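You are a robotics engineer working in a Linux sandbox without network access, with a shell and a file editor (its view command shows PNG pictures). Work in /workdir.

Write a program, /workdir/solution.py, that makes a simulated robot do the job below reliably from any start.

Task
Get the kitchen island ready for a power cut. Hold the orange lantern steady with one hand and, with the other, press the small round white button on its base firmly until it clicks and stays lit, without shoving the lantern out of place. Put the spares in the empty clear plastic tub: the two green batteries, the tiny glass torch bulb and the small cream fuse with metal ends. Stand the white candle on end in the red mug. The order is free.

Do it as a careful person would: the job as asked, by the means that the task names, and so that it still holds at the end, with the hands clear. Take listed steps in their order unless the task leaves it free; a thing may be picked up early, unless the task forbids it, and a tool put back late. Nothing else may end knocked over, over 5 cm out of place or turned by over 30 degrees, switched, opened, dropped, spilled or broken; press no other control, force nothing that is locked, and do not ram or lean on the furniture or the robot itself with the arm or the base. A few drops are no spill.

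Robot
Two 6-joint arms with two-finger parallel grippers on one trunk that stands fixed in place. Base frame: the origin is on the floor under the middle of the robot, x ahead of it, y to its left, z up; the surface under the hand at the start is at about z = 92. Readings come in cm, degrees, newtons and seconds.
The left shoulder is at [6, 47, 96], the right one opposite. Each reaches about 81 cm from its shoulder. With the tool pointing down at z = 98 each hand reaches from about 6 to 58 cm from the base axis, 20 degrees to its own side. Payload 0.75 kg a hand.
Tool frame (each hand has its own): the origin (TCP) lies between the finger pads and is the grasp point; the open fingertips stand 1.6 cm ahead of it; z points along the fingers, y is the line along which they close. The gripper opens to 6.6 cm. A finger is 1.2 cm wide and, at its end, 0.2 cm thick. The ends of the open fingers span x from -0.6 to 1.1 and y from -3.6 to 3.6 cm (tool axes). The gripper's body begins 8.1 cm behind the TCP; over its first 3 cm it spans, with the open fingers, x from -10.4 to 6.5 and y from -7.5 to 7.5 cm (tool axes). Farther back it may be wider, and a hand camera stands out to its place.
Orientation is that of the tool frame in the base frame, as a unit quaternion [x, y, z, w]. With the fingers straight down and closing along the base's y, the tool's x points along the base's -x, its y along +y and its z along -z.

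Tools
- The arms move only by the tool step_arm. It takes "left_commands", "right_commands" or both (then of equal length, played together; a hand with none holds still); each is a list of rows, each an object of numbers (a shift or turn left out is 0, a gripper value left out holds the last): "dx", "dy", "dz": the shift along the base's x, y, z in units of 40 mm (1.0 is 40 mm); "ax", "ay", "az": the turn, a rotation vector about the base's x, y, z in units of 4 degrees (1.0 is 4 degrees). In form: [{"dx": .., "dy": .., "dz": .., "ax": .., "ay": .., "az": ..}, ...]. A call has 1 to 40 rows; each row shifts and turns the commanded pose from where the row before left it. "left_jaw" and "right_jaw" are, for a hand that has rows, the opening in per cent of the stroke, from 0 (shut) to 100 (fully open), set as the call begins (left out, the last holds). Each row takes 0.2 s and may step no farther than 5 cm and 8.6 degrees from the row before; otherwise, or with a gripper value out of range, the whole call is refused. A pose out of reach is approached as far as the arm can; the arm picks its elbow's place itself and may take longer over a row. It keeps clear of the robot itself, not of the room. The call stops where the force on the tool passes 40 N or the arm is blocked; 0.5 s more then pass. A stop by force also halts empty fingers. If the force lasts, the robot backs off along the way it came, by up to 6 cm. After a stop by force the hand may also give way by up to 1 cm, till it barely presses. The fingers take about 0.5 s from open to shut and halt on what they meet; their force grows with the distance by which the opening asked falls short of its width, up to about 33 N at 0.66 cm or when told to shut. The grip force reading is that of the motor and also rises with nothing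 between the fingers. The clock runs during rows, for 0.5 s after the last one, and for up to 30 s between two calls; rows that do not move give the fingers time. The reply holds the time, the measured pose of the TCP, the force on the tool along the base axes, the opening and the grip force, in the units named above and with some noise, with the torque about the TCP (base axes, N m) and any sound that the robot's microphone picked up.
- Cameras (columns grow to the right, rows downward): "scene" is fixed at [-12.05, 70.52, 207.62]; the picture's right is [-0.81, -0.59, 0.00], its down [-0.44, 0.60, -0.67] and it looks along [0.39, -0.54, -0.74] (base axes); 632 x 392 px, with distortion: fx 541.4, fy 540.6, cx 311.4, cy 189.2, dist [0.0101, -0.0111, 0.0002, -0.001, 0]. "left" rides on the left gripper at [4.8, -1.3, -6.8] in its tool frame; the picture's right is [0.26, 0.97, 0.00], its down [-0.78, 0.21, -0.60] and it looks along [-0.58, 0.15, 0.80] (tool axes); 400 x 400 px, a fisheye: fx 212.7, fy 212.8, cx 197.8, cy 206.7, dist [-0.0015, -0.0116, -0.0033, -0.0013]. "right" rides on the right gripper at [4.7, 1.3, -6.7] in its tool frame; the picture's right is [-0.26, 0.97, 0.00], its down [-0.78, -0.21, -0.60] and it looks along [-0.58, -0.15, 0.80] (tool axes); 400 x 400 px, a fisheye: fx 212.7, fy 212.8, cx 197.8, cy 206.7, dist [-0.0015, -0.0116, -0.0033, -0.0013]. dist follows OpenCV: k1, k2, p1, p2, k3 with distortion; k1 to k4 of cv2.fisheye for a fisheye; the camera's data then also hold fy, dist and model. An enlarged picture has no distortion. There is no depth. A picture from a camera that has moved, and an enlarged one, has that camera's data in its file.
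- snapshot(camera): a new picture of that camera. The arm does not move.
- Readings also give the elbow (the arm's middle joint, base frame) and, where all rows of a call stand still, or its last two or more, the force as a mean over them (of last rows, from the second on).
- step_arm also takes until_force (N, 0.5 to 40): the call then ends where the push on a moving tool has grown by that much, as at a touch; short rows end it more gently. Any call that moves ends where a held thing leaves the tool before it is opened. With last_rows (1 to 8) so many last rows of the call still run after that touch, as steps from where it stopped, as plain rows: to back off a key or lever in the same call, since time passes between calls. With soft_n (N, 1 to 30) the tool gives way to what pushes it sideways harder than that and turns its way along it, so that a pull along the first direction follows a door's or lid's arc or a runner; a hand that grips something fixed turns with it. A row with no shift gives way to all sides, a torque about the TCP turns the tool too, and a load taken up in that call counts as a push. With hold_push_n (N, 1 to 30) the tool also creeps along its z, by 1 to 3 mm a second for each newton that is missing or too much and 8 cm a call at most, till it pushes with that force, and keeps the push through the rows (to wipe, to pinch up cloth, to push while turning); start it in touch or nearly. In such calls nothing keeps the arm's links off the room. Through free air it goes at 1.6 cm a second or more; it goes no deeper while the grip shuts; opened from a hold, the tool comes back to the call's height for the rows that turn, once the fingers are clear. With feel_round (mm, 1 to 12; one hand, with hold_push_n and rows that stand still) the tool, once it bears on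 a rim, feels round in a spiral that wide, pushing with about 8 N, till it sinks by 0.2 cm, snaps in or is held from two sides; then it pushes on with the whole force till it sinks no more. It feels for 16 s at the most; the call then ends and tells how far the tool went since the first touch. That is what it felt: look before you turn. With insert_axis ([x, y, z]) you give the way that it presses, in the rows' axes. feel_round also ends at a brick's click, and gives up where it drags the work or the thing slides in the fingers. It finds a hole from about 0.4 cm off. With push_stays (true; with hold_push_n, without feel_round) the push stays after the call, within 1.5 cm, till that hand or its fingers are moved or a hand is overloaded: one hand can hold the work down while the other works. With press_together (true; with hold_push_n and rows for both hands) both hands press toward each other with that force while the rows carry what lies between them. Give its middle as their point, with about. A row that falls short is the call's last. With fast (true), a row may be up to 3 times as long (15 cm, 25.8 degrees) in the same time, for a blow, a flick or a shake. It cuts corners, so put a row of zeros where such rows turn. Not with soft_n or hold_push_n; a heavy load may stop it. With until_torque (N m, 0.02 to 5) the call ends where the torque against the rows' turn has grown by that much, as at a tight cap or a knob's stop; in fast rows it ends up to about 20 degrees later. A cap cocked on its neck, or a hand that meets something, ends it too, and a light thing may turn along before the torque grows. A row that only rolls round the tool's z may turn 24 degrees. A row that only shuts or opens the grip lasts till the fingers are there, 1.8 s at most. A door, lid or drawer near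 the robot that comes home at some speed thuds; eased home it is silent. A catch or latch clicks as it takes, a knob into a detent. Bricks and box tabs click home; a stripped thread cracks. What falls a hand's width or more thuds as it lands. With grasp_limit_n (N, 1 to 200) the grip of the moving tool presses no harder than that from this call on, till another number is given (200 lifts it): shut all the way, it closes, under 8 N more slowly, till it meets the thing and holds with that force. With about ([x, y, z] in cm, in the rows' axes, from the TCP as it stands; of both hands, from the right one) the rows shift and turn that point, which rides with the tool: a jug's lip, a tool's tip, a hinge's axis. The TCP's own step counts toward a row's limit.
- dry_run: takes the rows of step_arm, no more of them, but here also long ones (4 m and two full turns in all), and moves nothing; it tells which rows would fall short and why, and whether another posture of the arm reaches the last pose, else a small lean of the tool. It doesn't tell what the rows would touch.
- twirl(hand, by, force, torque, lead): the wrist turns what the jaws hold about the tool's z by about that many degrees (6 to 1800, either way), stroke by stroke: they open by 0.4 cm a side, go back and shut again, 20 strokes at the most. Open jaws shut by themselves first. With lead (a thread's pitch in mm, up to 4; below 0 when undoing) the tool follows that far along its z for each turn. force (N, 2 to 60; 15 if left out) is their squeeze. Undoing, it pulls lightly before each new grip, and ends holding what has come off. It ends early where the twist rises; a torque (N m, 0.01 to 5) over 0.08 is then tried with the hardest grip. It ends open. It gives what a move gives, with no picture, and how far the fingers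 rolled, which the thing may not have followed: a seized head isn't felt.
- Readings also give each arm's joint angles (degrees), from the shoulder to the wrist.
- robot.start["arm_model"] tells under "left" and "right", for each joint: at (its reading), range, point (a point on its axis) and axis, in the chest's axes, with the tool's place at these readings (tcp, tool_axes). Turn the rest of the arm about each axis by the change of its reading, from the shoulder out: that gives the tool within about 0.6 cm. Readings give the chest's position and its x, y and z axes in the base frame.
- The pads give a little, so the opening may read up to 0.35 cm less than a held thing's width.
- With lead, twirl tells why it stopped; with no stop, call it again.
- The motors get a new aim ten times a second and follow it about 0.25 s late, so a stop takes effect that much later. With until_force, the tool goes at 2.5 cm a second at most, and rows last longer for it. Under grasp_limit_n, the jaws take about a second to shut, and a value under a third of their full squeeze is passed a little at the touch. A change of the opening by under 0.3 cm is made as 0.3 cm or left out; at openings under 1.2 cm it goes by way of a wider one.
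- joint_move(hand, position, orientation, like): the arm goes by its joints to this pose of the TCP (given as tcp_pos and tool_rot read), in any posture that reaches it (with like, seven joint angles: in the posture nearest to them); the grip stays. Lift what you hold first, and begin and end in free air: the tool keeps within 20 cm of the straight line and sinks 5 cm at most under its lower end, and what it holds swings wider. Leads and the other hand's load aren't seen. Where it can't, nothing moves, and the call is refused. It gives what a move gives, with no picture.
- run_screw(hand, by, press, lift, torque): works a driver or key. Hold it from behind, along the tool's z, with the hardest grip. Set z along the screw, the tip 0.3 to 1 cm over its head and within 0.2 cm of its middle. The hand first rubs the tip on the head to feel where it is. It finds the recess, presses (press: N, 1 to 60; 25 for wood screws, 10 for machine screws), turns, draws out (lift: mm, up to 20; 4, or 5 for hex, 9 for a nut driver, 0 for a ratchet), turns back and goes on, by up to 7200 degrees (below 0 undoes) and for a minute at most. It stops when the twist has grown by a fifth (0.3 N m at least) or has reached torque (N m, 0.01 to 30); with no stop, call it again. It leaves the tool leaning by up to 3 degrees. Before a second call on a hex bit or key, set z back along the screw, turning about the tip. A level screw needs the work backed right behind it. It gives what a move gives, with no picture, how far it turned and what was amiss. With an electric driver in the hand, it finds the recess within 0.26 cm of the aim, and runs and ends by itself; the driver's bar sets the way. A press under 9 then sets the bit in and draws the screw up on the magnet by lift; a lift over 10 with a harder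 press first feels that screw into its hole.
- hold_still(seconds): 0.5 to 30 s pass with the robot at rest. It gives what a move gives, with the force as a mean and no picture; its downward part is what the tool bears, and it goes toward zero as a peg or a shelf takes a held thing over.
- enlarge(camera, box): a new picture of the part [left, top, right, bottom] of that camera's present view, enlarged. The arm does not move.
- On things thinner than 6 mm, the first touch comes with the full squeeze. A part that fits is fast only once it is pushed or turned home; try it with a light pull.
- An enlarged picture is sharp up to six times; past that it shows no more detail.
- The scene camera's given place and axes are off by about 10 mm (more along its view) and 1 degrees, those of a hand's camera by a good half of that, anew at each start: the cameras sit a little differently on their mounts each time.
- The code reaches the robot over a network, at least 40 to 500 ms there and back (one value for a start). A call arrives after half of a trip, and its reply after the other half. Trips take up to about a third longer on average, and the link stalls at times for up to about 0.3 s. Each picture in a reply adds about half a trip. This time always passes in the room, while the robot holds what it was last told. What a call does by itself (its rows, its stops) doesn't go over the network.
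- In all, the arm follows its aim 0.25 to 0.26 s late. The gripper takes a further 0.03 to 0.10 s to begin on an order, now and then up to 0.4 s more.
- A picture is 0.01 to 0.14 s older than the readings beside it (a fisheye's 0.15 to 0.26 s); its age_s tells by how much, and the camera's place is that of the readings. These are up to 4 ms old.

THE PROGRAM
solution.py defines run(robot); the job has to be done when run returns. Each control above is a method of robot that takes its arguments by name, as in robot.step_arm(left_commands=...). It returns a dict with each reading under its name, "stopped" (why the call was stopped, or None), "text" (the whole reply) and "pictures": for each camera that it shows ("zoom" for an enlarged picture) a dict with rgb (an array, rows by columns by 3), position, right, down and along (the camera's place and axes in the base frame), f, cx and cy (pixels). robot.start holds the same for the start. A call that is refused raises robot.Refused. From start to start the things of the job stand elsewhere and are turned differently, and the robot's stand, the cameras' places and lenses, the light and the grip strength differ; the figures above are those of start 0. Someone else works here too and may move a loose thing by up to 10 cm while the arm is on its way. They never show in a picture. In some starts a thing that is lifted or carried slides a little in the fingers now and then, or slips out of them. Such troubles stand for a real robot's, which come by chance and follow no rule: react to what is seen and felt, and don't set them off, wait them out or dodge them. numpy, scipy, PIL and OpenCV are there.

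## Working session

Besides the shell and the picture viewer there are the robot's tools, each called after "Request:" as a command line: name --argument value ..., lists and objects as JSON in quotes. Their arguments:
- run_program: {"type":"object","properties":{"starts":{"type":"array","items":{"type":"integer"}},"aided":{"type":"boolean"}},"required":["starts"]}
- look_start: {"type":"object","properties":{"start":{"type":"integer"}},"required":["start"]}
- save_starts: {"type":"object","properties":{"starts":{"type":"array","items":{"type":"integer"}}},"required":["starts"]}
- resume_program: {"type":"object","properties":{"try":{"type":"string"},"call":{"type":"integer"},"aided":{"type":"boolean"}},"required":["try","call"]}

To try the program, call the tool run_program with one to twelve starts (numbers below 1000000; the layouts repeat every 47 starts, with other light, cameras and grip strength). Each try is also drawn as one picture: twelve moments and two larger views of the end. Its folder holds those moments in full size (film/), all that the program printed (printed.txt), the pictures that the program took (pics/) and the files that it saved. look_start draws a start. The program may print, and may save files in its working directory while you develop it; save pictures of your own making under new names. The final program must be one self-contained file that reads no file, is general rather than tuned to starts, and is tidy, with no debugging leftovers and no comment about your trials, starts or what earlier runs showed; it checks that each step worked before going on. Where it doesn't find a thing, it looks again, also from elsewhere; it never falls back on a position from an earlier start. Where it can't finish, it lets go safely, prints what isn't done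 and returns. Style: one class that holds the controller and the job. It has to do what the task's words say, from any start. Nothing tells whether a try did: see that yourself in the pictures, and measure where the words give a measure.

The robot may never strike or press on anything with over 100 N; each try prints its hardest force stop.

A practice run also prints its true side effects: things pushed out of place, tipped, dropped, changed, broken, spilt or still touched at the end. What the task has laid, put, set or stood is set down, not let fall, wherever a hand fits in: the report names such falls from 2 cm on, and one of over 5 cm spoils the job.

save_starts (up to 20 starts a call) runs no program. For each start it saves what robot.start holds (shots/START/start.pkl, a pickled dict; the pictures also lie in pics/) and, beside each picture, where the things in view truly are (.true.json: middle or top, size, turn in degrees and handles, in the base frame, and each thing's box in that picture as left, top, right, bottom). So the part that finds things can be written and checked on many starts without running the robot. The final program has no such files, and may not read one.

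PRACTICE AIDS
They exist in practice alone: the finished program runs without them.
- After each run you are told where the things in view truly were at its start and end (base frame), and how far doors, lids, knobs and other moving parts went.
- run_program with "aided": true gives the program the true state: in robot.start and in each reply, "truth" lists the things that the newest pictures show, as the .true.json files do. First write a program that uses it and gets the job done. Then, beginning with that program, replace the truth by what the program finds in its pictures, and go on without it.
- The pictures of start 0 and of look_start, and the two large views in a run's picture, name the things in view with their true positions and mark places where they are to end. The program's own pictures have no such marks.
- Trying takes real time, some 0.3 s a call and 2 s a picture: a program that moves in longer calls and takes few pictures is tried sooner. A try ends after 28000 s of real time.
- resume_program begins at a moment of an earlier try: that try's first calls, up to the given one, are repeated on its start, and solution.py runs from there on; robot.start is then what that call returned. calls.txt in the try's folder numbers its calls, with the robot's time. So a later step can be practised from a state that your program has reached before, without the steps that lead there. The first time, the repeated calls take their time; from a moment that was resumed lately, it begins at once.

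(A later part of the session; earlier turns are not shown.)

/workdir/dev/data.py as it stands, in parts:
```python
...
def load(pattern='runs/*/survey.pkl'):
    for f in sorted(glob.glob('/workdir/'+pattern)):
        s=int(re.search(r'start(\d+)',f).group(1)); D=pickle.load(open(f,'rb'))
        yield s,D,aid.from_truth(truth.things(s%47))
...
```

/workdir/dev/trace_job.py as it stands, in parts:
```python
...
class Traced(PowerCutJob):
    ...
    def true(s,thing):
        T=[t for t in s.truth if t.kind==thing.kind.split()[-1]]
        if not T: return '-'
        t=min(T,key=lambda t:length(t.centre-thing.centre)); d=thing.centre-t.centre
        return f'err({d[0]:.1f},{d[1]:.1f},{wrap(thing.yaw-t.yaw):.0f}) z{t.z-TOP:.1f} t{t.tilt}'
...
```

```bash
cd /workdir; cat src/70_carry.py src/80_lantern.py src/90_main.py src/99_run.py
```

```text
    # -- picking and placing

    def tub_places(self, kind, tub, count):
        """Random poses for a spare in the tub, what each costs and the way up from it."""
        small = kind in ("fuse", "bulb")
        drop = 0.35 * small + 3.5 * self.random.random(count) ** 4
        facings = about(2, self.random.uniform(0, 360, count)) @ turn(small * self.random.normal(0, 10, (count, 3)))
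        centres, radii = thing_spheres(kind)
        lowest = ((centres @ np.swapaxes(facings, 1, 2))[..., 2] - radii).min(1) if small else 0
        origins = on(tub, np.c_[self.random.uniform(-4, 4, (count, 2)), TUB_FLOOR + drop - lowest])
        room = room_for(kind, origins - drop[:, None] * UP, facings, self.standing()[1:])
        costs = (0.8 if small else 3) * drop + 3 * (drop > 1.6) + 4 * np.exp(-np.abs(room) / 0.5)
        return origins, facings, np.where(room > 0.25, costs, np.inf), (TUB_HEIGHT + 2.5 - drop[:, None]) * UP

    def mug_places(self, kind, mug, count):
        """Random poses for the candle on its foot in the mug, what each costs and the way up from it."""
        facings = about(2, self.random.uniform(0, 360, count)) @ about(1, -90)
        origins = mug.centre + MUG_FLOOR * UP - facings @ SHAPES[kind][0][0]
        return origins, facings, np.zeros(count), np.tile(10.5 * UP, (count, 1))

    def worktop_places(self, kind, taker, count):
        """Random poses on the free worktop, best where an arm can take the thing up easily, with costs and ways up."""
        origins = np.c_[self.edge + self.random.uniform(6, 22, count), self.random.uniform(-45, 45, count), np.full(count, TOP)]
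        facings = about(2, self.random.uniform(0, 360, count))
        room = room_for(kind, origins, facings, self.standing() + [lambda p: p[..., 0] - self.edge + 1])
        costs = 6 * np.exp(-np.abs(room) / 3) + np.maximum(length(origins - taker.shoulder) - 45, 0) / 2
        return origins, facings, np.where(room > 2, costs, np.inf), np.tile(7 * UP, (count, 1))

    def rate_grasps(self, arm, thing, solids, strength=0.0, count=4000):
        """The possible ones of some random grasps, in the thing's own frame, with their ways in and their costs."""
        tcp, tool, cost = grasps(thing.kind, self.random, count)
        back, facing = 7 * unit(UP - tool[:, 2, 1, None] * tool[..., 1] - tool[..., 2]), about(2, thing.yaw)
        way, reach = self.reach_costs(arm, on(thing, tcp), facing @ tool, back @ facing.T, strength)
        cost = self.with_gaps(arm, way, cost + reach, solids, GRIPS[thing.kind][1])
        return among(SimpleNamespace(tcp=tcp, tool=tool, back=back, way=way.swapaxes(0, 1), cost=cost), np.isfinite(cost))

    def plan_place(self, arm, thing, grasp, target, count=20000):
        """The cheapest way to set a thing down with one of some grasps.

        The target is the tub, the mug, or an arm that is to find the thing on the worktop.
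        """
        if not len(grasp.cost):
            return None
        grasp = among(grasp, np.arange(count) % len(grasp.cost))
        places = {"tub": self.tub_places, "mug": self.mug_places}.get(getattr(target, "kind", None), self.worktop_places)
        origin, facing, cost, back = places(thing.kind, target, count)
        tcp, tool = origin + np.einsum("nij,nj->ni", facing, grasp.tcp), facing @ grasp.tool
        way, reach = self.reach_costs(arm, tcp, tool, back)
        cost = self.with_gaps(arm, way, grasp.cost + cost + reach + effort(grasp.way[:, -1], way[-1]),
                              self.solids(arm, [thing]), GRIPS[thing.kind][0] + 1)
        best = cost.argmin()
        return SimpleNamespace(arm=arm, grasp=among(grasp, best), origin=origin[best], facing=facing[best], tcp=tcp[best],
                               tool=tool[best], back=back[best], posture=way[-1, best], cost=cost[best])

    def approach(self, arm, thing, grasp):
        """Opens the fingers for a thing and brings them to where the way in to a grasp begins."""
        self.park(self.other(arm))
        if abs(self.width(arm) - GRIPS[thing.kind][1]) > 0.3:
            self.set_jaw(arm, GRIPS[thing.kind][1])
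        self.travel(arm, grasp.way[-1])

    def close_in(self, arm, thing, grasp, short=0.0):
        """Moves along the way in to a grasp, up to a share of it short of its end."""
        tool = about(2, thing.yaw) @ grasp.tool
        arm.way_out = on(thing, grasp.tcp + grasp.back), tool
        self.glide(arm, on(thing, grasp.tcp + short * grasp.back), tool, 0.4 if short else 0.2)

    def grip(self, arm, thing, grasp):
        """Shuts the fingers on a thing. It is a setback if they do not come to its width."""
        width, opening, force = GRIPS[thing.kind]
        if not -0.5 < self.set_jaw(arm, 0, force) - width < 0.4:
            self.set_jaw(arm, opening)
            raise Setback(f"the grip on the {thing.kind} failed")
        arm.held = SimpleNamespace(thing=thing, grasp=grasp, width=arm.opening, posture=self.joints(arm), spheres=np.zeros((0, 4)))

    def check_grip(self, arm):
        """It is a setback if the fingers have lost what they held."""
        if arm.held and self.width(arm) < 0.55 * arm.held.width:
            thing, arm.held = arm.held.thing, None
            self.set_jaw(arm, GRIPS[thing.kind][1])
            if thing.kind == "lantern":
                self.bear(arm, np.zeros(3), self.joints(arm))
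            else:
                self.forget(thing, self.pose(arm)[0])
            raise Setback(f"the {thing.kind} has slipped out of the {arm.name} hand")

    def lower(self, arm, tcp, tool, beyond):
        """Lowers a load to a pose, or up to some cm beyond it, until it is felt to rest."""
        self.glide(arm, tcp + 0.9 * UP, tool, within=0.25)
        (here, tool), lag = self.pose(arm), 0
        while lag < 0.3 and here[2] > tcp[2] - beyond + 0.1:
            goal = here - min(0.45, here[2] - tcp[2] + beyond) * UP
            self.drive(arm, self.line(arm, self.joints(arm), goal, tool), pace=0.5)
            here, tool = self.pose(arm)
            lag = max(lag + here[2] - goal[2] - 0.1, 0)
        self.check_grip(arm)

    def release(self, arm, opening):
        """Lets go of the held thing where it is, notes its pose and takes the hand away."""
        (tcp, tool), thing, grasp = self.pose(arm), arm.held.thing, arm.held.grasp
        facing = tool @ grasp.tool.T
        thing.centre, thing.yaw = at_height(tcp - facing @ grasp.tcp, 0), bearing(facing[:, 0])
        self.set_jaw(arm, opening)
        arm.held, self.things = None, self.besides([thing]) + [thing]
        self.withdraw(arm)

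    def put(self, arm, target):
        """Sets the held thing down at a target, and tells whether there was a way to."""
        thing, grasp = arm.held.thing, among(arm.held.grasp, None)
        grasp.way = self.joints(arm)[None, None]
        place = cheapest([self.plan_place(arm, thing, grasp, target)])
        if place is None:
            return False
        self.travel(arm, place.posture)
        views, tcp = [self.snap(arm)], place.tcp
        if hasattr(target, "kind"):
            before = target.centre
            self.confirm(target, views + [self.overview(target)])
            tcp = tcp + target.centre - before
        self.check_grip(arm)
        self.glide(arm, tcp + place.back, place.tool, within=0.7)
        arm.way_out = tcp + place.back, place.tool
        self.lower(arm, tcp, place.tool, beyond={"candle": 0.9, "battery": 0.2}.get(thing.kind, 0))
        self.release(arm, STROKE if thing.kind == "candle" else GRIPS[thing.kind][0] + 1)
        return True

    def pick(self, thing, targets):
        """Takes a thing up so that it can be set down at the first possible one of some targets."""
        if thing.kind == "candle":
            self.find_wick(thing)
        options = [self.rate_grasps(arm, thing, self.solids(arm)) for arm in self.arms]
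        for target in targets:
            plan = cheapest(self.plan_place(arm, thing, grasp, target) for arm, grasp in zip(self.arms, options))
            if plan:
                return self.take(plan.arm, thing, plan.grasp)
        raise Setback(f"no hand can take the {thing.kind}")

    def take(self, arm, thing, grasp):
        """Closes in on a thing, checking its place on the way, grips it and lifts it."""
        self.approach(arm, thing, grasp)
        for short in (0.45, 0):
            self.confirm(thing, [self.snap(arm)])
            self.close_in(arm, thing, grasp, short)
        self.grip(arm, thing, grasp)
        centres, radii = thing_spheres(thing.kind)
        arm.held.spheres, self.things = np.c_[(centres - grasp.tcp) @ grasp.tool, radii], self.besides([thing])
        self.withdraw(arm)
        self.check_grip(arm)
        return arm

    def deliver(self, kind, container):
        """Brings a thing into a container, by way of the worktop if that needs another grip or the other arm."""
        container = self.obtain(container)
        taker = min(self.arms, key=lambda arm: length(arm.shoulder - container.centre))
        arm = next((arm for arm in self.arms if arm.held), None) or self.pick(self.obtain(kind), [container, taker])
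        thing = arm.held.thing
        if not self.put(arm, container):
            self.put(arm, taker)
            raise Setback(f"the {kind} has to be gripped anew")
        thing.home = True
        if kind == "candle":
            thing.kind, thing.centre = "standing candle", container.centre
        self.check_contents(arm, container)

    def check_contents(self, arm, container):
        """Looks from above where the things in a container have come to rest."""
        view = self.snap(arm)
        for thing in self.things:
            if thing.home and container.kind == "tub" and thing.kind != "standing candle":
                found = self.detect(thing.kind, [view], container.centre, reach=7, without=[thing, container])
                if found:
                    thing.centre, thing.yaw = found.centre, found.yaw

    # -- the lantern

    def plan_press(self, lantern, count=30000):
        """The cheapest way to hold the lantern, at some pose, with one hand and press its button with the other."""
        others = self.standing([self.known("lantern")]) + [MAST]
        body, plans = thing_solids(lantern), []
        for presser in self.arms:
            holder = self.other(presser)
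            tcp, tool, cost = presses(lantern, self.random, count)
            way, reach = self.reach_costs(presser, tcp, tool, 5 * heading(lantern.yaw - 90), strength=6)
            solids = others + [eased(part, on(lantern, BUTTON)) for part in body]
            cost = self.with_gaps(presser, way, cost + reach, solids, 0, most=count // 6)
            best = cost.argmin()
            if np.isfinite(cost[best]):
                presser_solids = [solid for q in way[[0, -1], best] for solid in arm_solids(presser, q)]
                holds = self.rate_grasps(holder, lantern, others + body + presser_solids, strength=3, count=2000)
                if len(holds.cost):
                    plans.append(SimpleNamespace(presser=presser, tool=tool[best], posture=way[-1, best],
                                                 grasp=among(holds, holds.cost.argmin()), cost=cost[best] + holds.cost.min()))
        return cheapest(plans)

    def plan_shift(self, lantern, goal):
        """The cheapest clear way for the lantern to a pose: the poses along it, where it may rest, and its lift.

        It needs no lift for a turn, which can take it a little way too.
        """
        solids = self.standing([lantern]) + [lambda p: p[..., 0] - self.edge + 8]
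        shift, swing, plans = goal.centre - lantern.centre, wrap(goal.yaw - lantern.yaw), []
        for swing in (swing, swing - 360 * np.sign(swing))[:1 + (abs(swing) > 100)]:
            share = np.linspace(0, 1, int(max(length(shift), abs(swing) / 6)) + 2)
            centres, yaws = lantern.centre + share[:, None] * shift, lantern.yaw + share * swing
            rooms = {lift: room_for("lantern", centres + 0.8 * lift * UP, about(2, yaws), solids) for lift in (0, 2, 7)}
            needed = min(1.0, rooms[0][0] - 0.2, rooms[0][-1] - 0.2)
            plans += [SimpleNamespace(centres=centres, yaws=yaws, rests=rooms[0] > needed, lift=lift,
                                      cost=abs(swing) / 90 + 0.8 * length(shift) + 1.5 * lift)
                      for lift in rooms if rooms[lift].min() > needed and (lift or length(shift) < 0.8 + abs(swing) / 40)]
        return cheapest(plans)

    def pressing_pose(self, lantern):
        """The pose, as near to its own as may be, at which the lantern can be held and its button reached."""
        plan = self.plan_press(lantern)
        best, least = lantern, plan.cost - 5 + 3 * self.misses if plan else np.inf
        distances = np.r_[np.zeros(40), np.sort(self.random.uniform(1, 22, 1200))]
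        yaws = np.r_[np.linspace(0, 360, 40, endpoint=False), self.random.uniform(0, 360, 1200)]
        centres = (self.lantern_place or lantern).centre + distances[:, None] * heading(self.random.uniform(0, 360, len(yaws)))
        reaches = np.array([length(centres + 10 * heading(yaws - 90) - arm.shoulder) for arm in self.arms])
        holds = np.array([length(centres - arm.shoulder) for arm in self.arms[::-1]])
        room = room_for("lantern", centres, about(2, yaws), self.standing([lantern]))
        likely = (room > 1) & (centres[:, 0] > self.edge + 6.5) & ((reaches < 76) & (holds < 74)).any(0)
        for i in np.flatnonzero(likely):
            if 0.8 * distances[i] + 3 > least:
                break
            goal = make_thing("lantern", centres[i], yaws[i])
            shift = self.plan_shift(lantern, goal)
            plan = shift and shift.cost + 2.5 < least and self.plan_press(goal, 2400)
            if plan and plan.cost + shift.cost < least and self.can_follow(lantern, shift):
                best, least = goal, plan.cost + shift.cost
        return best

    def can_follow(self, lantern, shift):
        """Whether the arms can take the lantern all along a way, in one stroke or several."""
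        first = 0
        while first < len(shift.yaws) - 1:
            stroke = cheapest(self.plan_stroke(arm, lantern, shift, first) for arm in self.arms)
            if stroke is None:
                return False
            first = stroke.last
        return True

    def plan_stroke(self, arm, lantern, shift, first=0):
        """The grasp with which an arm takes the lantern farthest and most easily along its way, from a step of it on."""
        solids, count = self.solids(arm, [lantern]), len(shift.yaws)
        start = make_thing("lantern", shift.centres[first], shift.yaws[first])
        grasp = self.rate_grasps(arm, start, solids + thing_solids(start), count=2500)
        q, going = grasp.way[:, 0], np.arange(len(grasp.cost))
        strain, costs = np.zeros(len(going)), np.full((count, len(going)), np.inf)
        for step in range(first, count):
            facing = about(2, shift.yaws[step])
            tcp, tool = shift.centres[step] + grasp.tcp[going] @ facing.T, facing @ grasp.tool[going]
            lifted, down, away = (self.solve(arm, tcp + offset, tool, np.sign(q[:, 4]))
                                  for offset in (shift.lift * UP, 0, grasp.back[going] @ facing.T))
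            able = (comfort(arm, lifted) > 0) & (lifted[:, 2] - arm.crook > 34) & (np.abs(lifted - q).max(1) < 25)
            able[able] = self.gap(arm, lifted[able], solids, GRIPS["lantern"][1]) > 1.5
            strain[going] = np.maximum(strain[going], np.exp((62 + 25 * (shift.lift > 0) - lifted[:, 2]) / 12))
            ends = going[able & (np.minimum(comfort(arm, down), comfort(arm, away)) > 0) & shift.rests[step] & (step > first)]
            costs[step, ends] = (5 + grasp.cost[ends] + 6 * grasp.tool[ends, 2, 1] ** 2 + strain[ends]) / (step - first + 1e-3)
            q, going = lifted[able], going[able]
        costs[-1] *= 0.7
        if not np.isfinite(costs).any():
            return None
        last, best = np.unravel_index(costs.argmin(), costs.shape)
        return SimpleNamespace(arm=arm, grasp=among(grasp, best), last=last, cost=costs[last, best])

    def see_lantern(self):
        """Follows the lantern with the scene camera. Its score tells how well it shows."""
        lantern = self.obtain("lantern")
        view = self.overview(lantern)
        found = settle(settle(lantern, [view], 1.5, self.random), [view], 0.5, self.random)
        anew = self.detect("lantern", [view], lantern.centre, without=[lantern])
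        if anew and anew.score > found.score + 0.07:
            found = anew
        if found.score > ENOUGH["lantern"]:
            lantern.centre, lantern.yaw = found.centre, found.yaw
        lantern.score = found.score
        return lantern

    def take_handle(self, arm, lantern, grasp):
        """Grips the lantern's handle, and gives the lantern's pose as that hand sees it."""
        planned = lantern.centre
        self.approach(arm, lantern, grasp)
        if length(self.see_lantern().centre - planned) > 1.5:
            raise Setback("the lantern has been moved")
        seen = settle(lantern, [self.glance(arm)], 0.5, self.random, free_height=True)
        if max(lantern.score, 1.4 * seen.score) < ENOUGH["lantern"]:
            raise Setback("the lantern does not show where it was")
        if length(seen.centre - lantern.centre) > 1.3:
            seen = lantern
        self.lantern_place = self.lantern_place or make_thing("lantern", lantern.centre, lantern.yaw)
        self.close_in(arm, seen, grasp)
        self.grip(arm, lantern, grasp)
        return seen

    def move_lantern(self, goal, within):
        """Brings the lantern by its handle to within some cm of a pose, in as many strokes as it takes."""
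        for _ in range(8):
            lantern = self.see_lantern()
            if length(goal.centre - lantern.centre) < within and abs(wrap(goal.yaw - lantern.yaw)) < 6 * within:
                return lantern
            shift = self.plan_shift(lantern, goal)
            stroke = shift and cheapest(self.plan_stroke(arm, lantern, shift) for arm in self.arms)
            if not stroke:
                raise Setback("there is no way to move the lantern")
            self.stroke(lantern, shift, stroke)
        raise Setback("the lantern does not come to its place")

    def stroke(self, lantern, shift, stroke):
        """Takes up most of the lantern's weight, moves it some steps along its way and lets go of it."""
        arm, steps = stroke.arm, slice(stroke.last + 1)
        lever = about(2, self.take_handle(arm, lantern, stroke.grasp).yaw) @ stroke.grasp.tcp
        (tcp, tool), turns = self.pose(arm), about(2, shift.yaws[steps] - shift.yaws[0])
        tcps = tcp - lever + turns @ lever + shift.centres[steps] - shift.centres[0] + shift.lift * UP
        self.bear(arm, RELIEF * UP, self.joints(arm))
        if shift.lift:
            self.glide(arm, tcps[0], tool, pace=0.4)
        self.drive(arm, self.solve(arm, tcps, turns @ tool, np.sign(self.joints(arm)[4]))[1:], pace=0.4 if shift.lift else 0.9)
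        if shift.lift:
            self.glide(arm, tcps[-1] + (1.2 - shift.lift) * UP, turns[-1] @ tool, within=0.3, pace=0.4)
        self.check_grip(arm)
        self.let_go_of_handle(arm)
        self.park(arm)

    def let_go_of_handle(self, arm):
        """Rests the lantern on the worktop where it is and takes the hand away."""
        grasp, (tcp, tool) = arm.held.grasp, self.pose(arm)
        rest = np.r_[tcp[:2], self.pose(arm, arm.held.posture)[0][2]]
        if tcp[2] > rest[2] + 0.3:
            self.drive(arm, self.line(arm, self.joints(arm), rest, tool), pace=0.4)
        self.bear(arm, np.zeros(3), self.joints(arm))
        tcp, tool = self.pose(arm)
        arm.way_out = tcp + tool @ grasp.tool.T @ grasp.back, tool
        self.release(arm, GRIPS["lantern"][1])

    def find_button(self, arm, lantern, tool):
        """Brings a shut hand close before the button, locating that from two views on the way."""
        button, views = make_thing("button", lantern.centre, lantern.yaw), []
        inward = heading(lantern.yaw + 90)
        for back, spread in ((2.2, 0.9), (1.5, 0.5)):
            views.append(self.glance(arm))
            button = settle(button, views, spread, self.random, free_height=True)
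            if button.score < ENOUGH["button"]:
                raise Setback("the button does not show")
            tcp = on(button, BUTTON) - touch_points(tool, inward)
            arm.way_out = tcp - 5 * inward, tool
            self.glide(arm, tcp - back * inward, tool, within=0.25)
        return tcp, inward

    def push_button(self, arm, tcp, inward):
        """Feeds a fingertip forward until the button clicks, presses it home and eases off again."""
        tool, holder = self.pose(arm)[1], self.other(arm)
        for back in (1.0, 0.5):
            self.drive(arm, self.line(arm, self.joints(arm), tcp - back * inward, tool), pace=0.5)
        relaxed, pushed, gained = arm.aim, 0.0, 1.0
        while pushed < 24 and not self.clicked:
            q, (here, facing) = self.joints(arm), self.pose(arm)
            depth = (here - tcp) @ inward
            aside = here - tcp - depth * inward
            if length(aside) > 0.8 or depth > 1.4:
                break
            step = self.solve(arm, here - 0.4 * aside + 0.2 * (gained > 0.06) * inward, facing, np.sign(q[4])) - q
            if gained <= 0.06:
                step, pushed = step + joint_torques(arm, q, 2 * inward) / STIFFNESS, pushed + 2
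                if pushed > 10:
                    self.bear(holder, -(pushed + 2) * UP, holder.held.posture)
            self.clicked = "click" in str(self.shift_aim(arm, arm.aim + step).get("heard"))
            gained = (self.pose(arm)[0] - here) @ inward
        if self.clicked:
            for _ in range(3):
                self.shift_aim(arm, arm.aim + joint_torques(arm, self.joints(arm), 2 * inward) / STIFFNESS)
        self.shift_aim(arm, relaxed)

    def light_lantern(self):
        """Holds the lantern down by its handle and presses its button with the other hand."""
        if self.clicked:
            return
        lantern = self.move_lantern(self.pressing_pose(self.see_lantern()), within=1.6)
        plan = self.plan_press(lantern)
        if plan is None:
            raise Setback("the hands cannot reach both handle and button")
        presser, holder = plan.presser, self.other(plan.presser)
        self.set_jaw(presser, 0)
        self.take_handle(holder, lantern, plan.grasp)
        self.misses += 1
        self.travel(presser, plan.posture)
        self.bear(holder, -12 * UP, holder.held.posture)
        self.push_button(presser, *self.find_button(presser, lantern, plan.tool))
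        self.withdraw(presser)
        self.let_go_of_handle(holder)
        if not self.clicked:
            raise Setback("the button did not click")

    def restore_lantern(self):
        """Puts the lantern back as it stood, if it had to be turned or moved."""
        if self.lantern_place:
            self.move_lantern(self.lantern_place, within=1.0)

    # -- the job as a whole

    def recover(self):
        """Brings the hands clear of the things and the empty ones to rest, and looks for things that have moved."""
        self.call("hold_still", seconds=1.0)
        for arm in sorted(self.arms, key=lambda arm: arm.held is not None):
            self.check_grip(arm)
            if arm.held and arm.held.thing.kind == "lantern":
                self.let_go_of_handle(arm)
            self.withdraw(arm)
        for arm in self.arms:
            if not arm.held:
                self.park(arm)
        self.review()

    def attempt(self, step, *arguments, tries=8):
        """Carries out a step, afresh after each setback, and tells whether it worked."""
        for _ in range(tries):
            try:
                if self.things:
                    self.recover()
                step(*arguments)
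                return True
            except (Setback, self.robot.Refused) as trouble:
                print(f"Setback: {trouble}.")
        return False

    def run(self):
        self.attempt(self.survey)
        for kind in ("fuse", "bulb", "battery", "battery"):
            self.attempt(self.deliver, kind, "tub")
        self.attempt(self.deliver, "candle", "mug")
        self.attempt(self.light_lantern)
        self.attempt(self.restore_lantern)
        self.attempt(self.recover)


def run(robot):
    PowerCutJob(robot).run()
```

```bash
cd /workdir; sed -n 68,102p src/20_views.py; cat dev/trace_job.py; cat dev/harness.py; cat dev/edit.py; cat dev/build.sh; ls dev runs
```

```text
def finger_outline(side, opening):
    """Points along the edges of one finger, in the tool frame."""
    back = np.linspace(0, 7.5, 16)
    spread = np.minimum(TIP_HALF_WIDTH + 0.36 * back, 2.9)
    middle = TIP[0] * (1 - back / 7.5)
    faces = (0.05 * back, np.minimum(0.15 + 0.43 * back, 2.7))
    return np.vstack([np.stack([middle + edge * spread, side * (opening / 2 + face), TIP[2] - back], 1)
                      for edge in (-1, 1) for face in faces])


def plane_grid(low, shape, height=0.0, cell=CELL):
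    x, y = np.meshgrid(*(low[i] + cell * np.arange(shape[i]) for i in (0, 1)), indexing="ij")
    return np.stack([x, y, np.full_like(x, TOP + height)], axis=-1)


def footprint(view, slope=2.2):
    """The window of the chart that a view shows well, its points, pixels and valid cells."""
    coarse = plane_grid(CHART_LOW, np.array(CHART_SHAPE) // 12, cell=12 * CELL)

    def shown(points):
        pixels, ray = project(view, points), points - view.position
        return pixels, (sample(view.seen, pixels) > 0.99) & (length(ray[..., :2]) < -slope * ray[..., 2])

    cells = 12 * np.argwhere(shown(coarse)[1])
    if len(cells) < 8:
        return None
    low, high = np.maximum(cells.min(0) - 12, 0), np.minimum(cells.max(0) + 12, CHART_SHAPE)
    points = plane_grid(CHART_LOW + CELL * low, high - low)
    return (slice(low[0], high[0]), slice(low[1], high[1])), points, *shown(points)


def worktop_colour(view):
    """The colour of the worktop in a view: the commonest bright, greyish one on its plane."""
"""Development only: a job that logs what it does, beside the truth where there is one."""
import sys,time,pickle; sys.path.insert(0,'/workdir/dev')
import job
from job import *
import harness, aid
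def name(x):
    if isinstance(x,SimpleNamespace): return getattr(x,'kind',None) or getattr(x,'name','*')
    return x if isinstance(x,(str,int,float)) else '.'
def brief(t): return f'{t.kind}({t.centre[0]:.1f},{t.centre[1]:.1f},{t.centre[2]-TOP:.1f},{t.yaw:.0f})'
class Traced(PowerCutJob):
    depth=0; truth=[]; raw=[]
    def say(s,*a): print(f'{len(s.robot.log)-1:4d} {s.robot.t:6.0f}s'+' '*s.depth,*a)
    def call(s,control,**k):
        r=super().call(control,**k)
        if r.get('truth') and r.get('pictures'): s.raw=r['truth']; s.truth=aid.from_truth(r['truth'])
        return r
    def true(s,thing):
        T=[t for t in s.truth if t.kind==thing.kind.split()[-1]]
        if not T: return '-'
        t=min(T,key=lambda t:length(t.centre-thing.centre)); d=thing.centre-t.centre
        return f'err({d[0]:.1f},{d[1]:.1f},{wrap(thing.yaw-t.yaw):.0f}) z{t.z-TOP:.1f} t{t.tilt}'
    def confirm(s,thing,views,**k):
        b=brief(thing)
        try: super().confirm(thing,views,**k)
        finally: s.say('confirm',b,'->',brief(thing),f'{s.score:.2f}','reg' if getattr(views[0],'points',None) is not None else 'UNREG',s.true(thing))
    def take_stock(s,views):
        super().take_stock(views); s.truth=aid.from_truth(s.robot.start.get('truth',[]))
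        s.say('stock',len(views),'views; edge',s.edge,'scene',s.scene_error)
        for t in s.things: s.say('  ',brief(t),f'{t.score:.2f}',s.true(t))
        for v in views: v.cues={}
        pickle.dump(dict(views=views,edge=s.edge,things=s.things),open('survey.pkl','wb'))
    def set_jaw(s,arm,opening,*a):
        w=super().set_jaw(arm,opening,*a); p,R=s.pose(arm); s.say('jaw',arm.name,opening,'->',w,'F',s.reply[arm.name+'_finger_force'],'tip',p+R@TIP-TOP*UP,'z',R[:,2],'q',s.joints(arm).round(0)); return w
    def detect(s,kind,*a,**k):
        t=super().detect(kind,*a,**k)
        if s.depth>2 or s.robot.t>70: s.say('detect',kind,t and (brief(t),round(t.score,2),s.true(t)))
        return t
    def plan_place(s,arm,thing,grasp,target,**k):
        p=super().plan_place(arm,thing,grasp,target,**k)
        s.say('plan',arm.name,len(grasp.cost),'grasps ->',name(target),p and f'{p.cost:.1f} at {p.origin-TOP*UP} z {p.tool[:,2]}'); return p
    def lower(s,arm,tcp,*a,**k):
        super().lower(arm,tcp,*a,**k); s.say('lowered',s.pose(arm)[0]-tcp,'width',s.width(arm))
def wrapped(m):
    f=getattr(Traced,m)
    def g(s,*a,**k):
        s.say(m,*[name(x) for x in a]); s.depth+=1
        try: return f(s,*a,**k)
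        finally: s.depth-=1
    setattr(Traced,m,g)
for m in 'deliver pick put take take_handle release find_wick check_contents recover stroke light_lantern restore_lantern press hold'.split():
    if hasattr(Traced,m): wrapped(m)
_settle=job.settle
def settle(*a,**k):
    t=_settle(*a,**k)
    if sys._getframe(1).f_code.co_name=='confirm': Traced.score=t.score
    return t
job.settle=settle
_w=job.wick_contrast
def wick(*a): c=_w(*a); print('      wick',round(float(c),3)); return c
job.wick_contrast=wick
def after(m,text):
    f=getattr(Traced,m)
    def g(s,*a,**k):
        r=f(s,*a,**k); t=text(s,r,*a)
        if t: s.say(m,t)
        return r
    setattr(Traced,m,g)
def lantern_truth(s):
    if 'truth' not in s.robot.start: return ''
    s.call('snapshot',camera='scene')
    return str([(t['centre'],t.get('yaw'),t.get('tilt')) for t in s.raw if 'wind-up' in t['name']]+[t['now'] for t in s.raw if 'switch' in t['name']])
after('pressing_pose',lambda s,r,L:brief(L)+' -> '+brief(r))
after('plan_press',lambda s,r,L,*a:None if a else r and f'{r.presser.name} {r.cost:.1f} push {heading(L.yaw+90)@r.tool} q {r.posture.round(0)} hold z {r.grasp.tool[:,2]} q {r.grasp.way[0].round(0)}' or 'none')
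after('plan_stroke',lambda s,r,arm,L,sh,*a:not a and r and f'{arm.name} {r.last}/{len(sh.yaws)-1} lift {sh.lift} cost {r.cost:.1f} y_z {r.grasp.tool[2,1]:.2f}')
after('find_button',lambda s,r,arm,L,tool:f'{(r[0]+touch_points(tool,r[1])-on(L,BUTTON))@about(2,L.yaw)} '+lantern_truth(s))
after('let_go_of_handle',lambda s,r,arm:lantern_truth(s))
after('bear',lambda s,r,arm,f,q:f'{f} moved {s.pose(arm)[0]-s.pose(arm,q)[0]} F {s.force(arm)} '+lantern_truth(s))
_pb=Traced.push_button
def push_button(s,arm,tcp,inward):
    R=about(2,bearing(inward)-90)
    def shift_aim(a,aim):
        r=PowerCutJob.shift_aim(s,a,aim); s.say('  push',(s.pose(a)[0]-tcp)@R,'F',(s.force(a)@R).round(0),'heard',r.get('heard'),lantern_truth(s) if s.clicked or r.get('heard') else ''); return r
    s.shift_aim=shift_aim
    try: _pb(s,arm,tcp,inward)
    finally: del s.shift_aim
Traced.push_button=push_button
_sl=Traced.let_go_of_handle
def let_go_of_handle(s,arm): s.say('before set down',lantern_truth(s),s.width(arm)); _sl(s,arm)
Traced.let_go_of_handle=let_go_of_handle
after('see_lantern',lambda s,r:brief(r)+f' {r.score:.2f} '+s.true(r))
after('take_handle',lambda s,r,*a:'seen '+brief(r)+f' {r.score:.2f} '+lantern_truth(s))
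"""Development only: records every call, and replays records."""
import pickle, sys, time, traceback, contextlib, numpy as np
np.set_printoptions(suppress=True,linewidth=200,precision=2)
class Recorder:
    def __init__(s,robot): s._r=robot; s.start=robot.start; s.Refused=robot.Refused; s.log=[('start',{},robot.start)]; s.t=0
    def __getattr__(s,name):
        if name[0]=='_': raise AttributeError(name)
        def call(**k):
            try: r=getattr(s._r,name)(**k)
            except s.Refused as e: s.log.append((name,k,{'refused':str(e)})); print('   REFUSED',name,e); raise
            s.log.append((name,k,r)); s.t=r.get('time',s.t)
            if r.get('stopped'): print('   STOPPED',len(s.log)-1,r['stopped'])
            for a in r:
                if 'sound' in a or 'hear' in a: print('   SOUND',len(s.log)-1,a,r[a])
            return r
        return call
class End(BaseException): pass
class Replay:
    class Refused(Exception): pass
    def __init__(s,run,stop=None): s.log=pickle.load(open(run+'/log.pkl','rb')); s.start=s.log[0][2]; s.n=0; s.stop=stop or len(s.log)
    def __getattr__(s,name):
        if name[0]=='_': raise AttributeError(name)
        def call(**k):
            s.n+=1
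            if s.n>=min(s.stop,len(s.log)): raise End('end')
            n,kk,r=s.log[s.n]
            if n!=name: raise End(f'diverged at {s.n}: {name} vs {n}')
            if 'refused' in r: raise s.Refused(r['refused'])
            return r
        return call
def main(robot,body):
    rec=Recorder(robot); t0=time.time()
    with open('log.txt','w',buffering=1) as f, contextlib.redirect_stdout(f):
        try: body(rec)
        except Exception: traceback.print_exc(file=f); err=traceback.format_exc()[-300:]
        else: err=''
        print('real time',round(time.time()-t0),'cpu',round(time.process_time()))
    pickle.dump(rec.log,open('log.pkl','wb'))
    if err: print(err)
def sub(f,a,b,n=1):
    f='/workdir/src/'+f; s=open(f).read(); assert s.count(a)>=1,(f,a[:70]); open(f,'w').write(s.replace(a,b) if n==0 else s.replace(a,b,n))
def between(f,a,b,new):
    f='/workdir/src/'+f; s=open(f).read(); i=s.index(a); j=s.index(b,i+1) if b else len(s); open(f,'w').write(s[:i]+new+s[j:])
#!/bin/bash
cat /workdir/src/[0-9]*.py > /workdir/dev/job.py && python3 -m py_compile /workdir/dev/job.py
dev:
__pycache__
aid.py
aims.py
ba0.py
ba1.py
base.py
build.sh
calls.py
data.py
edges.pkl
edit.py
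evalfind.py
exp_lantern1.py
feas.py
grip.py
harness.py
job.py
lant.py
lastpics.py
m.png
montage.py
o.txt
pics.py
reach.py
reg0.py
rel.py
showsurvey.py
stiff.py
tab.py
trace_job.py
truth.py

runs:
002_start1
004_start4
005_start4
006_start4
007_start1
007_start25
008_start0
008_start2
009_start1
009_start10
009_start25
010_start1
011_start15
011_start20
011_start28
012_start18
012_start5
013_start0
013_start11
014_start0
014_start4
015_start1
015_start14
015_start33
015_start4
016_start0
016_start4
017_start0
```

```bash
cd /workdir; ls runs/017_start0; cat runs/017_start0/printed.txt | head -40; cat runs/017_start0/log.txt 2>/dev/null | head -40; cat solution.py; python3 -c "
import json
d=json.load(open('shots/0/pics/000_scene.true.json')) if 0 else None
"; ls shots/0 shots/0/pics
```

```text
calls.txt
film
film.png
log.pkl
log.txt
pics
pics.pkl
printed.txt
solution.py
pressed [(None, [50.0, -5.1, 105.4])] [-6.4, 11.8, 1.6] [0.4, 2.6, 20.6] [47.35, 1.15, 98.24] None
held 6 s [(None, [50.0, -5.2, 105.4]), (0.4, [47.2, 0.1, 96.5])] [-6.2, 10.3, 1.8] [0.4, 3.6, 20.2] [47.39, 1.13, 98.24] None
+4 N [(None, [50.1, -5.3, 105.4]), (0.33, [47.4, 0.0, 96.5])] [-7.9, 16.6, 1.5] [-8.3, -5.8, 19.7] [47.3, 1.03, 98.15] None
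+8 N [(None, [50.1, -5.3, 105.4]), (0.4, [47.4, 0.0, 96.5])] [-7.5, 12.4, 1.9] [-9.6, -6.3, 20.5] [47.29, 0.91, 98.24] None
+12 N [(None, [50.2, -5.3, 105.4]), (0.4, [47.4, -0.1, 96.5])] [-15.7, 22.7, 1.6] [-7.1, -6.8, 20.4] [47.22, 0.77, 98.12] None
+16 N [(None, [50.3, -5.4, 105.4]), (0.4, [47.5, -0.2, 96.5])] [-9.6, 18.1, 2.6] [-6.2, -6.3, 20.3] [47.24, 0.68, 98.21] None
held [(None, [50.3, -5.4, 105.4]), (0.4, [47.5, -0.2, 96.5])] [-8.2, 17.1, 2.8] [-5.6, -7.1, 20.8] [47.23, 0.64, 98.16] None
released [(None, [50.3, -5.5, 105.4]), (-0.0, [47.3, 0.1, 96.5])] [9.2, -15.4, -6.1] [-6.0, -5.1, 22.4] [46.01, 2.8, 96.61] None
waited [(None, [50.3, -5.5, 105.4]), (-0.0, [47.3, 0.1, 96.5])] [5.6, -10.1, -4.7] [-6.1, -4.5, 21.7] [46.02, 2.88, 96.67] None
again [(None, [50.3, -5.5, 105.4]), (-0.0, [47.3, 0.1, 96.5])] [-4.6, 7.3, -3.2] [-5.5, -4.9, 20.8] [46.22, 2.6, 97.34] None
again [(None, [50.3, -5.5, 105.4]), (-0.0, [47.3, 0.1, 96.5])] [-7.3, 12.5, 2.4] [-5.2, -4.8, 21.2] [46.56, 2.18, 98.34] None
again [(None, [50.3, -5.5, 105.4]), (-0.0, [47.3, 0.1, 96.5])] [-8.7, 12.6, 0.9] [-5.1, -4.6, 21.8] [46.92, 1.66, 98.34] None
again [(None, [50.3, -5.5, 105.4]), (-0.0, [47.3, 0.1, 96.5])] [-10.0, 13.4, 1.7] [-5.9, -5.0, 21.9] [47.21, 1.19, 98.35] None
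   SOUND 42 heard click
again [(None, [50.3, -5.5, 105.4]), (0.4, [47.5, -0.2, 96.5])] [-12.1, 17.8, 3.2] [-5.1, -4.9, 21.3] [47.48, 0.76, 98.23] click
released again [(None, [50.3, -5.5, 105.4]), (-0.0, [47.3, 0.1, 96.5])] [9.5, -14.1, -4.9] [-5.1, -4.7, 21.5] [46.03, 2.78, 96.56] None
real time 108 cpu 1
import sys; sys.path.insert(0,'/workdir/dev')
import harness, pickle
from job import *
def body(r):
    start=pickle.load(open('/workdir/runs/016_start0/log.pkl','rb'))[0][2]
    L,Rr=make_arm('left',start),make_arm('right',start); inward=np.array([0.47,-0.88,0]); pics=[]
    last=[r.hold_still(seconds=0.5)]
    def look(tag):
        z=r.enlarge(camera='scene',box=BOX); h=r.snapshot(camera='left')
        T=[(t.get('now'),t['centre']) for t in z['truth'] if 'switch' in t['name'] or 'wind' in t['name']]
        print(tag,T,last[0]['left_ft_force'],last[0]['right_ft_force'],last[0]['left_tcp_pos'],last[0].get('heard'))
        pics.append((tag,z['pictures']['zoom']['rgb'],h['pictures']['left']['rgb']))
    def push(arm,F):
        q=np.array(last[0][arm.name+'_joint angles'])[arm.joints]*arm.sense
        p,R=forward(arm,np.array([q,q+joint_torques(arm,q,F)/STIFFNESS])); d=np.r_[p[1]-p[0],turn_between(R[0],R[1])]/12
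        last[0]=r.step_arm(**{arm.name+'_commands':[dict(zip(('dx','dy','dz','ax','ay','az'),d.tolist()))]*3+[{'dx':0.0}]*2})
    def move(d): last[0]=r.step_arm(left_commands=[dict(zip(('dx','dy','dz'),(np.array(d)/16).tolist()))]*4+[{'dx':0.0}]*2)
    u=project(make_view(start['pictures']['scene']),np.array([49,-3,102.])); BOX=[int(u[0]-55),int(u[1]-34),int(u[0]+55),int(u[1]+34)]
    look('pressed'); last[0]=r.hold_still(seconds=6); look('held 6 s')
    push(Rr,-8*UP)
    for i in range(4):
        push(L,4*inward); look(f'+{4*i+4} N')
    last[0]=r.hold_still(seconds=4); look('held')
    push(L,-16*inward); move(-2.5*inward); look('released')
    last[0]=r.hold_still(seconds=4); look('waited')
    for i in range(5): move(0.6*inward); look('again')
    move(-3*inward); look('released again')
    pickle.dump(pics,open('pics.pkl','wb'))
def run(robot): harness.main(robot,body)
shots/0:
pics
start.pkl

shots/0/pics:
000_left.json
000_left.png
000_left.true.json
000_right.json
000_right.png
000_right.true.json
000_scene.json
000_scene.png
000_scene.true.json
```

View /workdir/start0/pics/000_scene.png

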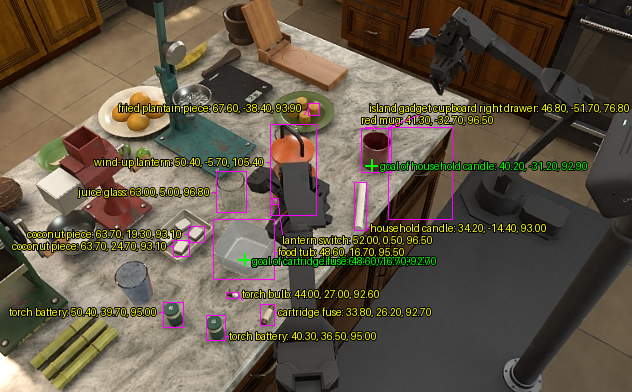

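```bash
cd /workdir; python3 - <<'E'
import json,pickle
d=json.load(open('shots/0/pics/000_scene.true.json'))
for t in (d if isinstance(d,list) else d.get('things',d)):
    if any(k in t['name'] for k in ('switch','wind','candle','goal','mug','tub','bulb','fuse')): print(t)
L=pickle.load(open('runs/017_start0/log.pkl','rb'))
for n,k,r in L[::-1]:
    if r.get('truth'):
        print([t for t in r['truth'] if 'switch' in t['name'] or 'wind' in t['name']]); break
print(L[42][2]['text'])
E
cat runs/016_start4/log.txt | cut -c1-220 | tail -75
```

```text
{'name': 'wind-up lantern', 'centre': [50.4, -5.7, 105.4], 'size': [12.0, 12.0, 26.8], 'yaw': 166.0, 'tilt': 0, 'foot_top_z': [92.0, 118.8], 'handles': [[50.4, -5.7, 118.2]], 'box': [270, 124, 316, 215]}
{'name': 'lantern switch', 'centre': [52.0, 0.5, 96.5], 'handles': [[52.0, 0.8, 96.5]], 'moves': 'slides', 'axis': [-0.25, -0.97, 0.0], 'now': -0.0, 'shut_open': [0.0, 0.4], 'box': [272, 198, 278, 204]}
{'name': 'food tub', 'centre': [48.6, 16.7, 95.5], 'size': [12.0, 12.0, 7.0], 'yaw': -78.0, 'tilt': 0, 'foot_top_z': [92.0, 99.0], 'box': [213, 219, 274, 279]}
{'name': 'torch bulb', 'centre': [44.0, 27.0, 92.6], 'size': [1.2, 2.8, 1.2], 'yaw': -65.0, 'tilt': 0, 'foot_top_z': [92.0, 93.2], 'box': [226, 292, 238, 298]}
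{'name': 'cartridge fuse', 'centre': [33.8, 26.2, 92.7], 'size': [1.4, 5.0, 1.4], 'yaw': 15.0, 'tilt': 0, 'foot_top_z': [92.0, 93.4], 'box': [260, 304, 274, 325]}
{'name': 'household candle', 'centre': [34.2, -14.4, 93.0], 'size': [2.1, 16.0, 2.1], 'yaw': -152.0, 'tilt': 0, 'foot_top_z': [92.0, 94.1], 'box': [354, 182, 366, 230]}
{'name': 'red mug', 'centre': [41.3, -32.7, 96.5], 'size': [11.7, 7.8, 9.0], 'yaw': -53.0, 'tilt': 0, 'foot_top_z': [92.0, 101.0], 'handles': [[44.4, -36.8, 97.1]], 'box': [361, 128, 391, 172]}
[{'name': 'wind-up lantern', 'centre': [50.3, -5.5, 105.4], 'size': [12.0, 12.0, 26.8], 'yaw': -152.0, 'tilt': 0, 'foot_top_z': [92.0, 118.8], 'handles': [[50.3, -5.5, 118.2]]}, {'name': 'lantern switch', 'centre': [47.3, 0.1, 96.5], 'handles': [[47.2, 0.4, 96.5]], 'moves': 'slides', 'axis': [0.47, -0.88, 0.0], 'now': -0.0, 'shut_open': [0.0, 0.4]}]
time: 229.0
left_tcp_pos: [47.48, 0.76, 98.23]
left_tool_rot: [-0.004, 0.809, -0.238, 0.538]
left_ft_force: [-12.1, 17.8, 3.2]
left_mean force: [-12.23, 18.6, 2.77]
left_ft_torque: [0.1, 0.0, -0.08]
left_width: 0.0
left_finger_force: 25.4
left_joint angles: [58.0, 28.6, 0.0, 91.7, -103.6, 33.4, 142.2]
left_elbow: [16.41, 30.42, 119.52]
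right_tcp_pos: [48.92, -7.1, 116.05]
right_tool_rot: [-0.152, 0.834, 0.149, 0.509]
right_ft_force: [-5.1, -4.9, 21.3]
right_mean force: [-5.43, -4.78, 21.36]
right_ft_torque: [-0.1, 0.08, 0.08]
right_width: 0.36
right_finger_force: 33.0
right_joint angles: [49.8, 11.2, 0.0, 77.8, -37.9, 35.0, 49.1]
right_elbow: [13.48, -38.1, 124.31]
left joints allow a turn about the tool's z of: [310.0, -30.0]
chest position: [-0.05, 0.02, 95.99]
chest axes: [[1.0, 0.0, 0.0006], [0.0, 1.0, 0.0], [-0.0006, 0.0, 1.0]]
heard: click
  28     48s    battery(44.8,36.7,0.0,0) 0.51 err(-0.1,-0.5,37) z3.0 t0
  28     48s    tub(52.5,8.2,0.0,1) 0.69 err(0.2,-0.8,1) z3.5 t0
  28     48s    candle(33.1,-20.4,0.0,66) 0.79 err(-0.5,-0.1,179) z1.0 t0
  28     48s    fuse(32.7,11.3,0.0,168) 0.55 err(-0.2,-0.3,180) z0.7 t0
  28     48s    bulb(33.6,-2.3,0.0,127) 0.64 err(-0.3,-0.2,2) z0.6 t0
  28     48s recover
  30     63s light_lantern
  32     63s  see_lantern lantern(47.5,-21.4,0.0,66) 0.60 err(-0.6,-0.3,-1) z13.4 t0
  32     63s  plan_press none
  32     63s  pressing_pose lantern(47.5,-21.4,0.0,66) -> lantern(47.5,-21.4,0.0,207)
  34     63s  see_lantern lantern(47.5,-21.4,0.0,66) 0.61 err(-0.6,-0.3,-1) z13.4 t0
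  34     63s  plan_stroke right 24/24 lift 0 cost 0.4 y_z 0.89
  34     63s  stroke lantern * *
  34     63s   take_handle right lantern *
  35     79s    jaw right 3.8 -> 3.79 F 0.1 tip [ 25.71 -47.22  26.01] z [ 0.34 -0.   -0.94] q [ -0. -37.  98.  -0. 100.   0.]
  38     85s    detect lantern ('lantern(47.5,-21.4,0.0,66)', 0.59, 'err(-0.6,-0.3,-1) z13.4 t0')
  38     85s    see_lantern lantern(47.5,-21.4,0.0,66) 0.61 err(-0.6,-0.3,-1) z13.4 t0
  42     92s    jaw right 0 -> 0.76 F 27.1 tip [ 48.75 -21.48  25.47] z [ 0.7  -0.57 -0.43] q [ 54.  23.  57. -65.  97. 166.]
  43     92s   take_handle seen lantern(47.5,-21.4,-0.5,65) 0.50 [([48.0, -21.1, 105.5], 67.0, 0), -0.0]
  45     94s   bear [0. 0. 6.] moved [-0.01  0.03  0.03] F [  0.9   1.6 -13.8] [([48.0, -21.1, 105.5], 67.0, 0), -0.0]
  49    117s   before set down [([47.3, -21.8, 105.5], -160.0, 0), -0.0] 0.73
  51    119s   bear [0. 0. 0.] moved [-0.02  0.02 -0.03] F [-19.8  -0.7  -2.4] [([47.3, -21.8, 105.5], -160.0, 0), -0.0]
  51    119s   release right 3.8
  52    122s    jaw right 3.8 -> 3.83 F 0.0 tip [ 45.89 -20.93  25.31] z [-0.19  0.88 -0.44] q [ 9. 18. 64. 65. 96.  2.]
  55    126s   let_go_of_handle [([47.3, -21.7, 105.4], -160.0, 0), -0.0]
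  58    129s  detect lantern ('lantern(46.8,-22.1,0.0,-163)', 0.47, 'err(-0.5,-0.4,-3) z13.4 t0')
  58    129s  see_lantern lantern(46.6,-22.1,0.0,-160) 0.44 err(-0.7,-0.4,0) z13.4 t0
  58    129s  plan_press left 3.4 push [ 0.02 -0.54  0.84] q [ -63.   35.   80.   98.   17. -145.] hold z [-0.8 -0.  -0.6] q [ 38. -10.  92. -19.  47.  24.]
  59    134s  jaw left 0 -> 0.0 F 20.8 tip [26.23 46.87 26.4 ] z [ 0.34 -0.01 -0.94] q [  0. -36.  96.  -0. 100.   1.]
  59    134s  take_handle right lantern *
  62    138s   detect lantern ('lantern(46.8,-22.1,0.0,-162)', 0.47, 'err(-0.5,-0.4,-2) z13.4 t0')
  62    138s   see_lantern lantern(46.6,-22.1,0.0,-160) 0.45 err(-0.7,-0.4,0) z13.4 t0
  66    144s   jaw right 0 -> 0.97 F 27.1 tip [ 46.34 -22.05  24.97] z [ 0.75  0.28 -0.59] q [ 38.  -9.  93. -20.  46.  25.]
  67    144s  take_handle seen lantern(46.6,-21.9,-0.3,-159) 0.35 [([47.3, -21.7, 105.4], -160.0, 0), -0.0]
  70    154s  bear [ -0.  -0. -12.] moved [-0.09 -0.1  -0.94] F [-2.2  0.  14.5] [([47.3, -21.7, 105.4], -160.0, 0), -0.0]
  75    158s  find_button [-0.05  0.1  -0.46] [([47.3, -21.7, 105.4], -160.0, 0), -0.0]
  78    164s    push [ 0.03 -0.32 -0.09] F [  1. -18.   5.] heard None 
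  79    165s    push [ 0.02 -0.09 -0.06] F [  1. -20.   5.] heard None 
  80    167s    push [ 0.01  0.01 -0.1 ] F [  1. -20.   4.] heard None 
   SOUND 81 heard click
  82    169s    push [-0.02  0.23 -0.04] F [  0. -22.   5.] heard click [([47.3, -21.7, 105.4], -160.0, 0), 0.24]
  84    171s    push [-0.08  0.28  0.01] F [  0. -22.   4.] heard None [([47.3, -21.8, 105.4], -160.0, 0), 0.29]
  86    173s    push [0.   0.35 0.06] F [  1. -14.   5.] heard None [([47.3, -21.8, 105.4], -160.0, 0), 0.37]
  88    175s    push [0.03 0.39 0.07] F [  1. -23.   5.] heard None [([47.3, -21.8, 105.4], -160.0, 0), 0.4]
  90    177s    push [ 0.11 -0.28 -1.93] F [-2. 16. -8.] heard None [([47.3, -21.8, 105.4], -160.0, 0), -0.0]
Setback: something is in the left hand's way.
  92    181s recover
  94    183s  before set down [([47.3, -21.8, 105.4], -160.0, 0), -0.0] 0.61
  96    185s  bear [0. 0. 0.] moved [-0.04  0.02  0.05] F [5.1 4.6 0.8] [([47.3, -21.8, 105.4], -160.0, 0), -0.0]
  96    185s  release right 3.8
  97    187s   jaw right 3.8 -> 3.83 F 0.1 tip [ 46.23 -22.24  24.06] z [ 0.73  0.27 -0.62] q [ 38.  -9.  93. -18.  47.  24.]
 100    191s  let_go_of_handle [([47.3, -21.8, 105.4], -160.0, 0), -0.0]
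 103    201s light_lantern
 103    201s recover
 105    204s restore_lantern
 107    204s  detect lantern ('lantern(46.8,-22.2,0.0,-161)', 0.46, 'err(-0.5,-0.4,-1) z13.4 t0')
 107    204s  see_lantern lantern(46.7,-22.1,0.0,-160) 0.44 err(-0.6,-0.3,-0) z13.4 t0
 107    204s  plan_stroke right 23/23 lift 0 cost 0.4 y_z 0.89
 107    204s  stroke lantern * *
 107    204s   take_handle right lantern *
 110    209s    detect lantern ('lantern(46.8,-22.1,0.0,-160)', 0.47, 'err(-0.5,-0.3,-0) z13.4 t0')
 110    209s    see_lantern lantern(46.7,-22.1,0.0,-161) 0.44 err(-0.6,-0.3,-1) z13.4 t0
 116    218s    jaw right 0 -> 0.7 F 26.7 tip [ 45.86 -20.82  25.27] z [-0.15  0.89 -0.44] q [ 9. 16. 67. 64. 93.  2.]
 117    218s   take_handle seen lantern(46.9,-21.9,-0.5,-161) 0.57 [([47.3, -21.8, 105.4], -160.0, 0), -0.0]
 119    220s   bear [0. 0. 6.] moved [ 0.02 -0.05  0.04] F [20.1  3.8 -0.3] [([47.3, -21.8, 105.4], -160.0, 0), -0.0]
 123    242s   before set down [([47.8, -20.7, 105.4], 67.0, 0), -0.0] 0.69
 125    245s   bear [0. 0. 0.] moved [ 0.03  0.01 -0.02] F [ -7.5 -11.6   0.2] [([47.8, -20.7, 105.4], 66.0, 0), -0.0]
 125    245s   release right 3.8
 126    246s    jaw right 3.8 -> 3.79 F 0.1 tip [ 48.98 -20.8   24.69] z [ 0.74 -0.51 -0.44] q [ 54.  20.  62. -64.  92. 167.]
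 129    250s   let_go_of_handle [([47.8, -20.7, 105.4], 66.0, 0), -0.0]
 132    256s  detect lantern ('lantern(47.3,-21.0,0.0,66)', 0.63, 'err(-0.5,-0.3,-0) z13.4 t0')
 132    256s  see_lantern lantern(47.3,-21.0,0.0,66) 0.61 err(-0.5,-0.3,-0) z13.4 t0
 132    256s recover
 134    259s recover
real time 546 cpu 40
```

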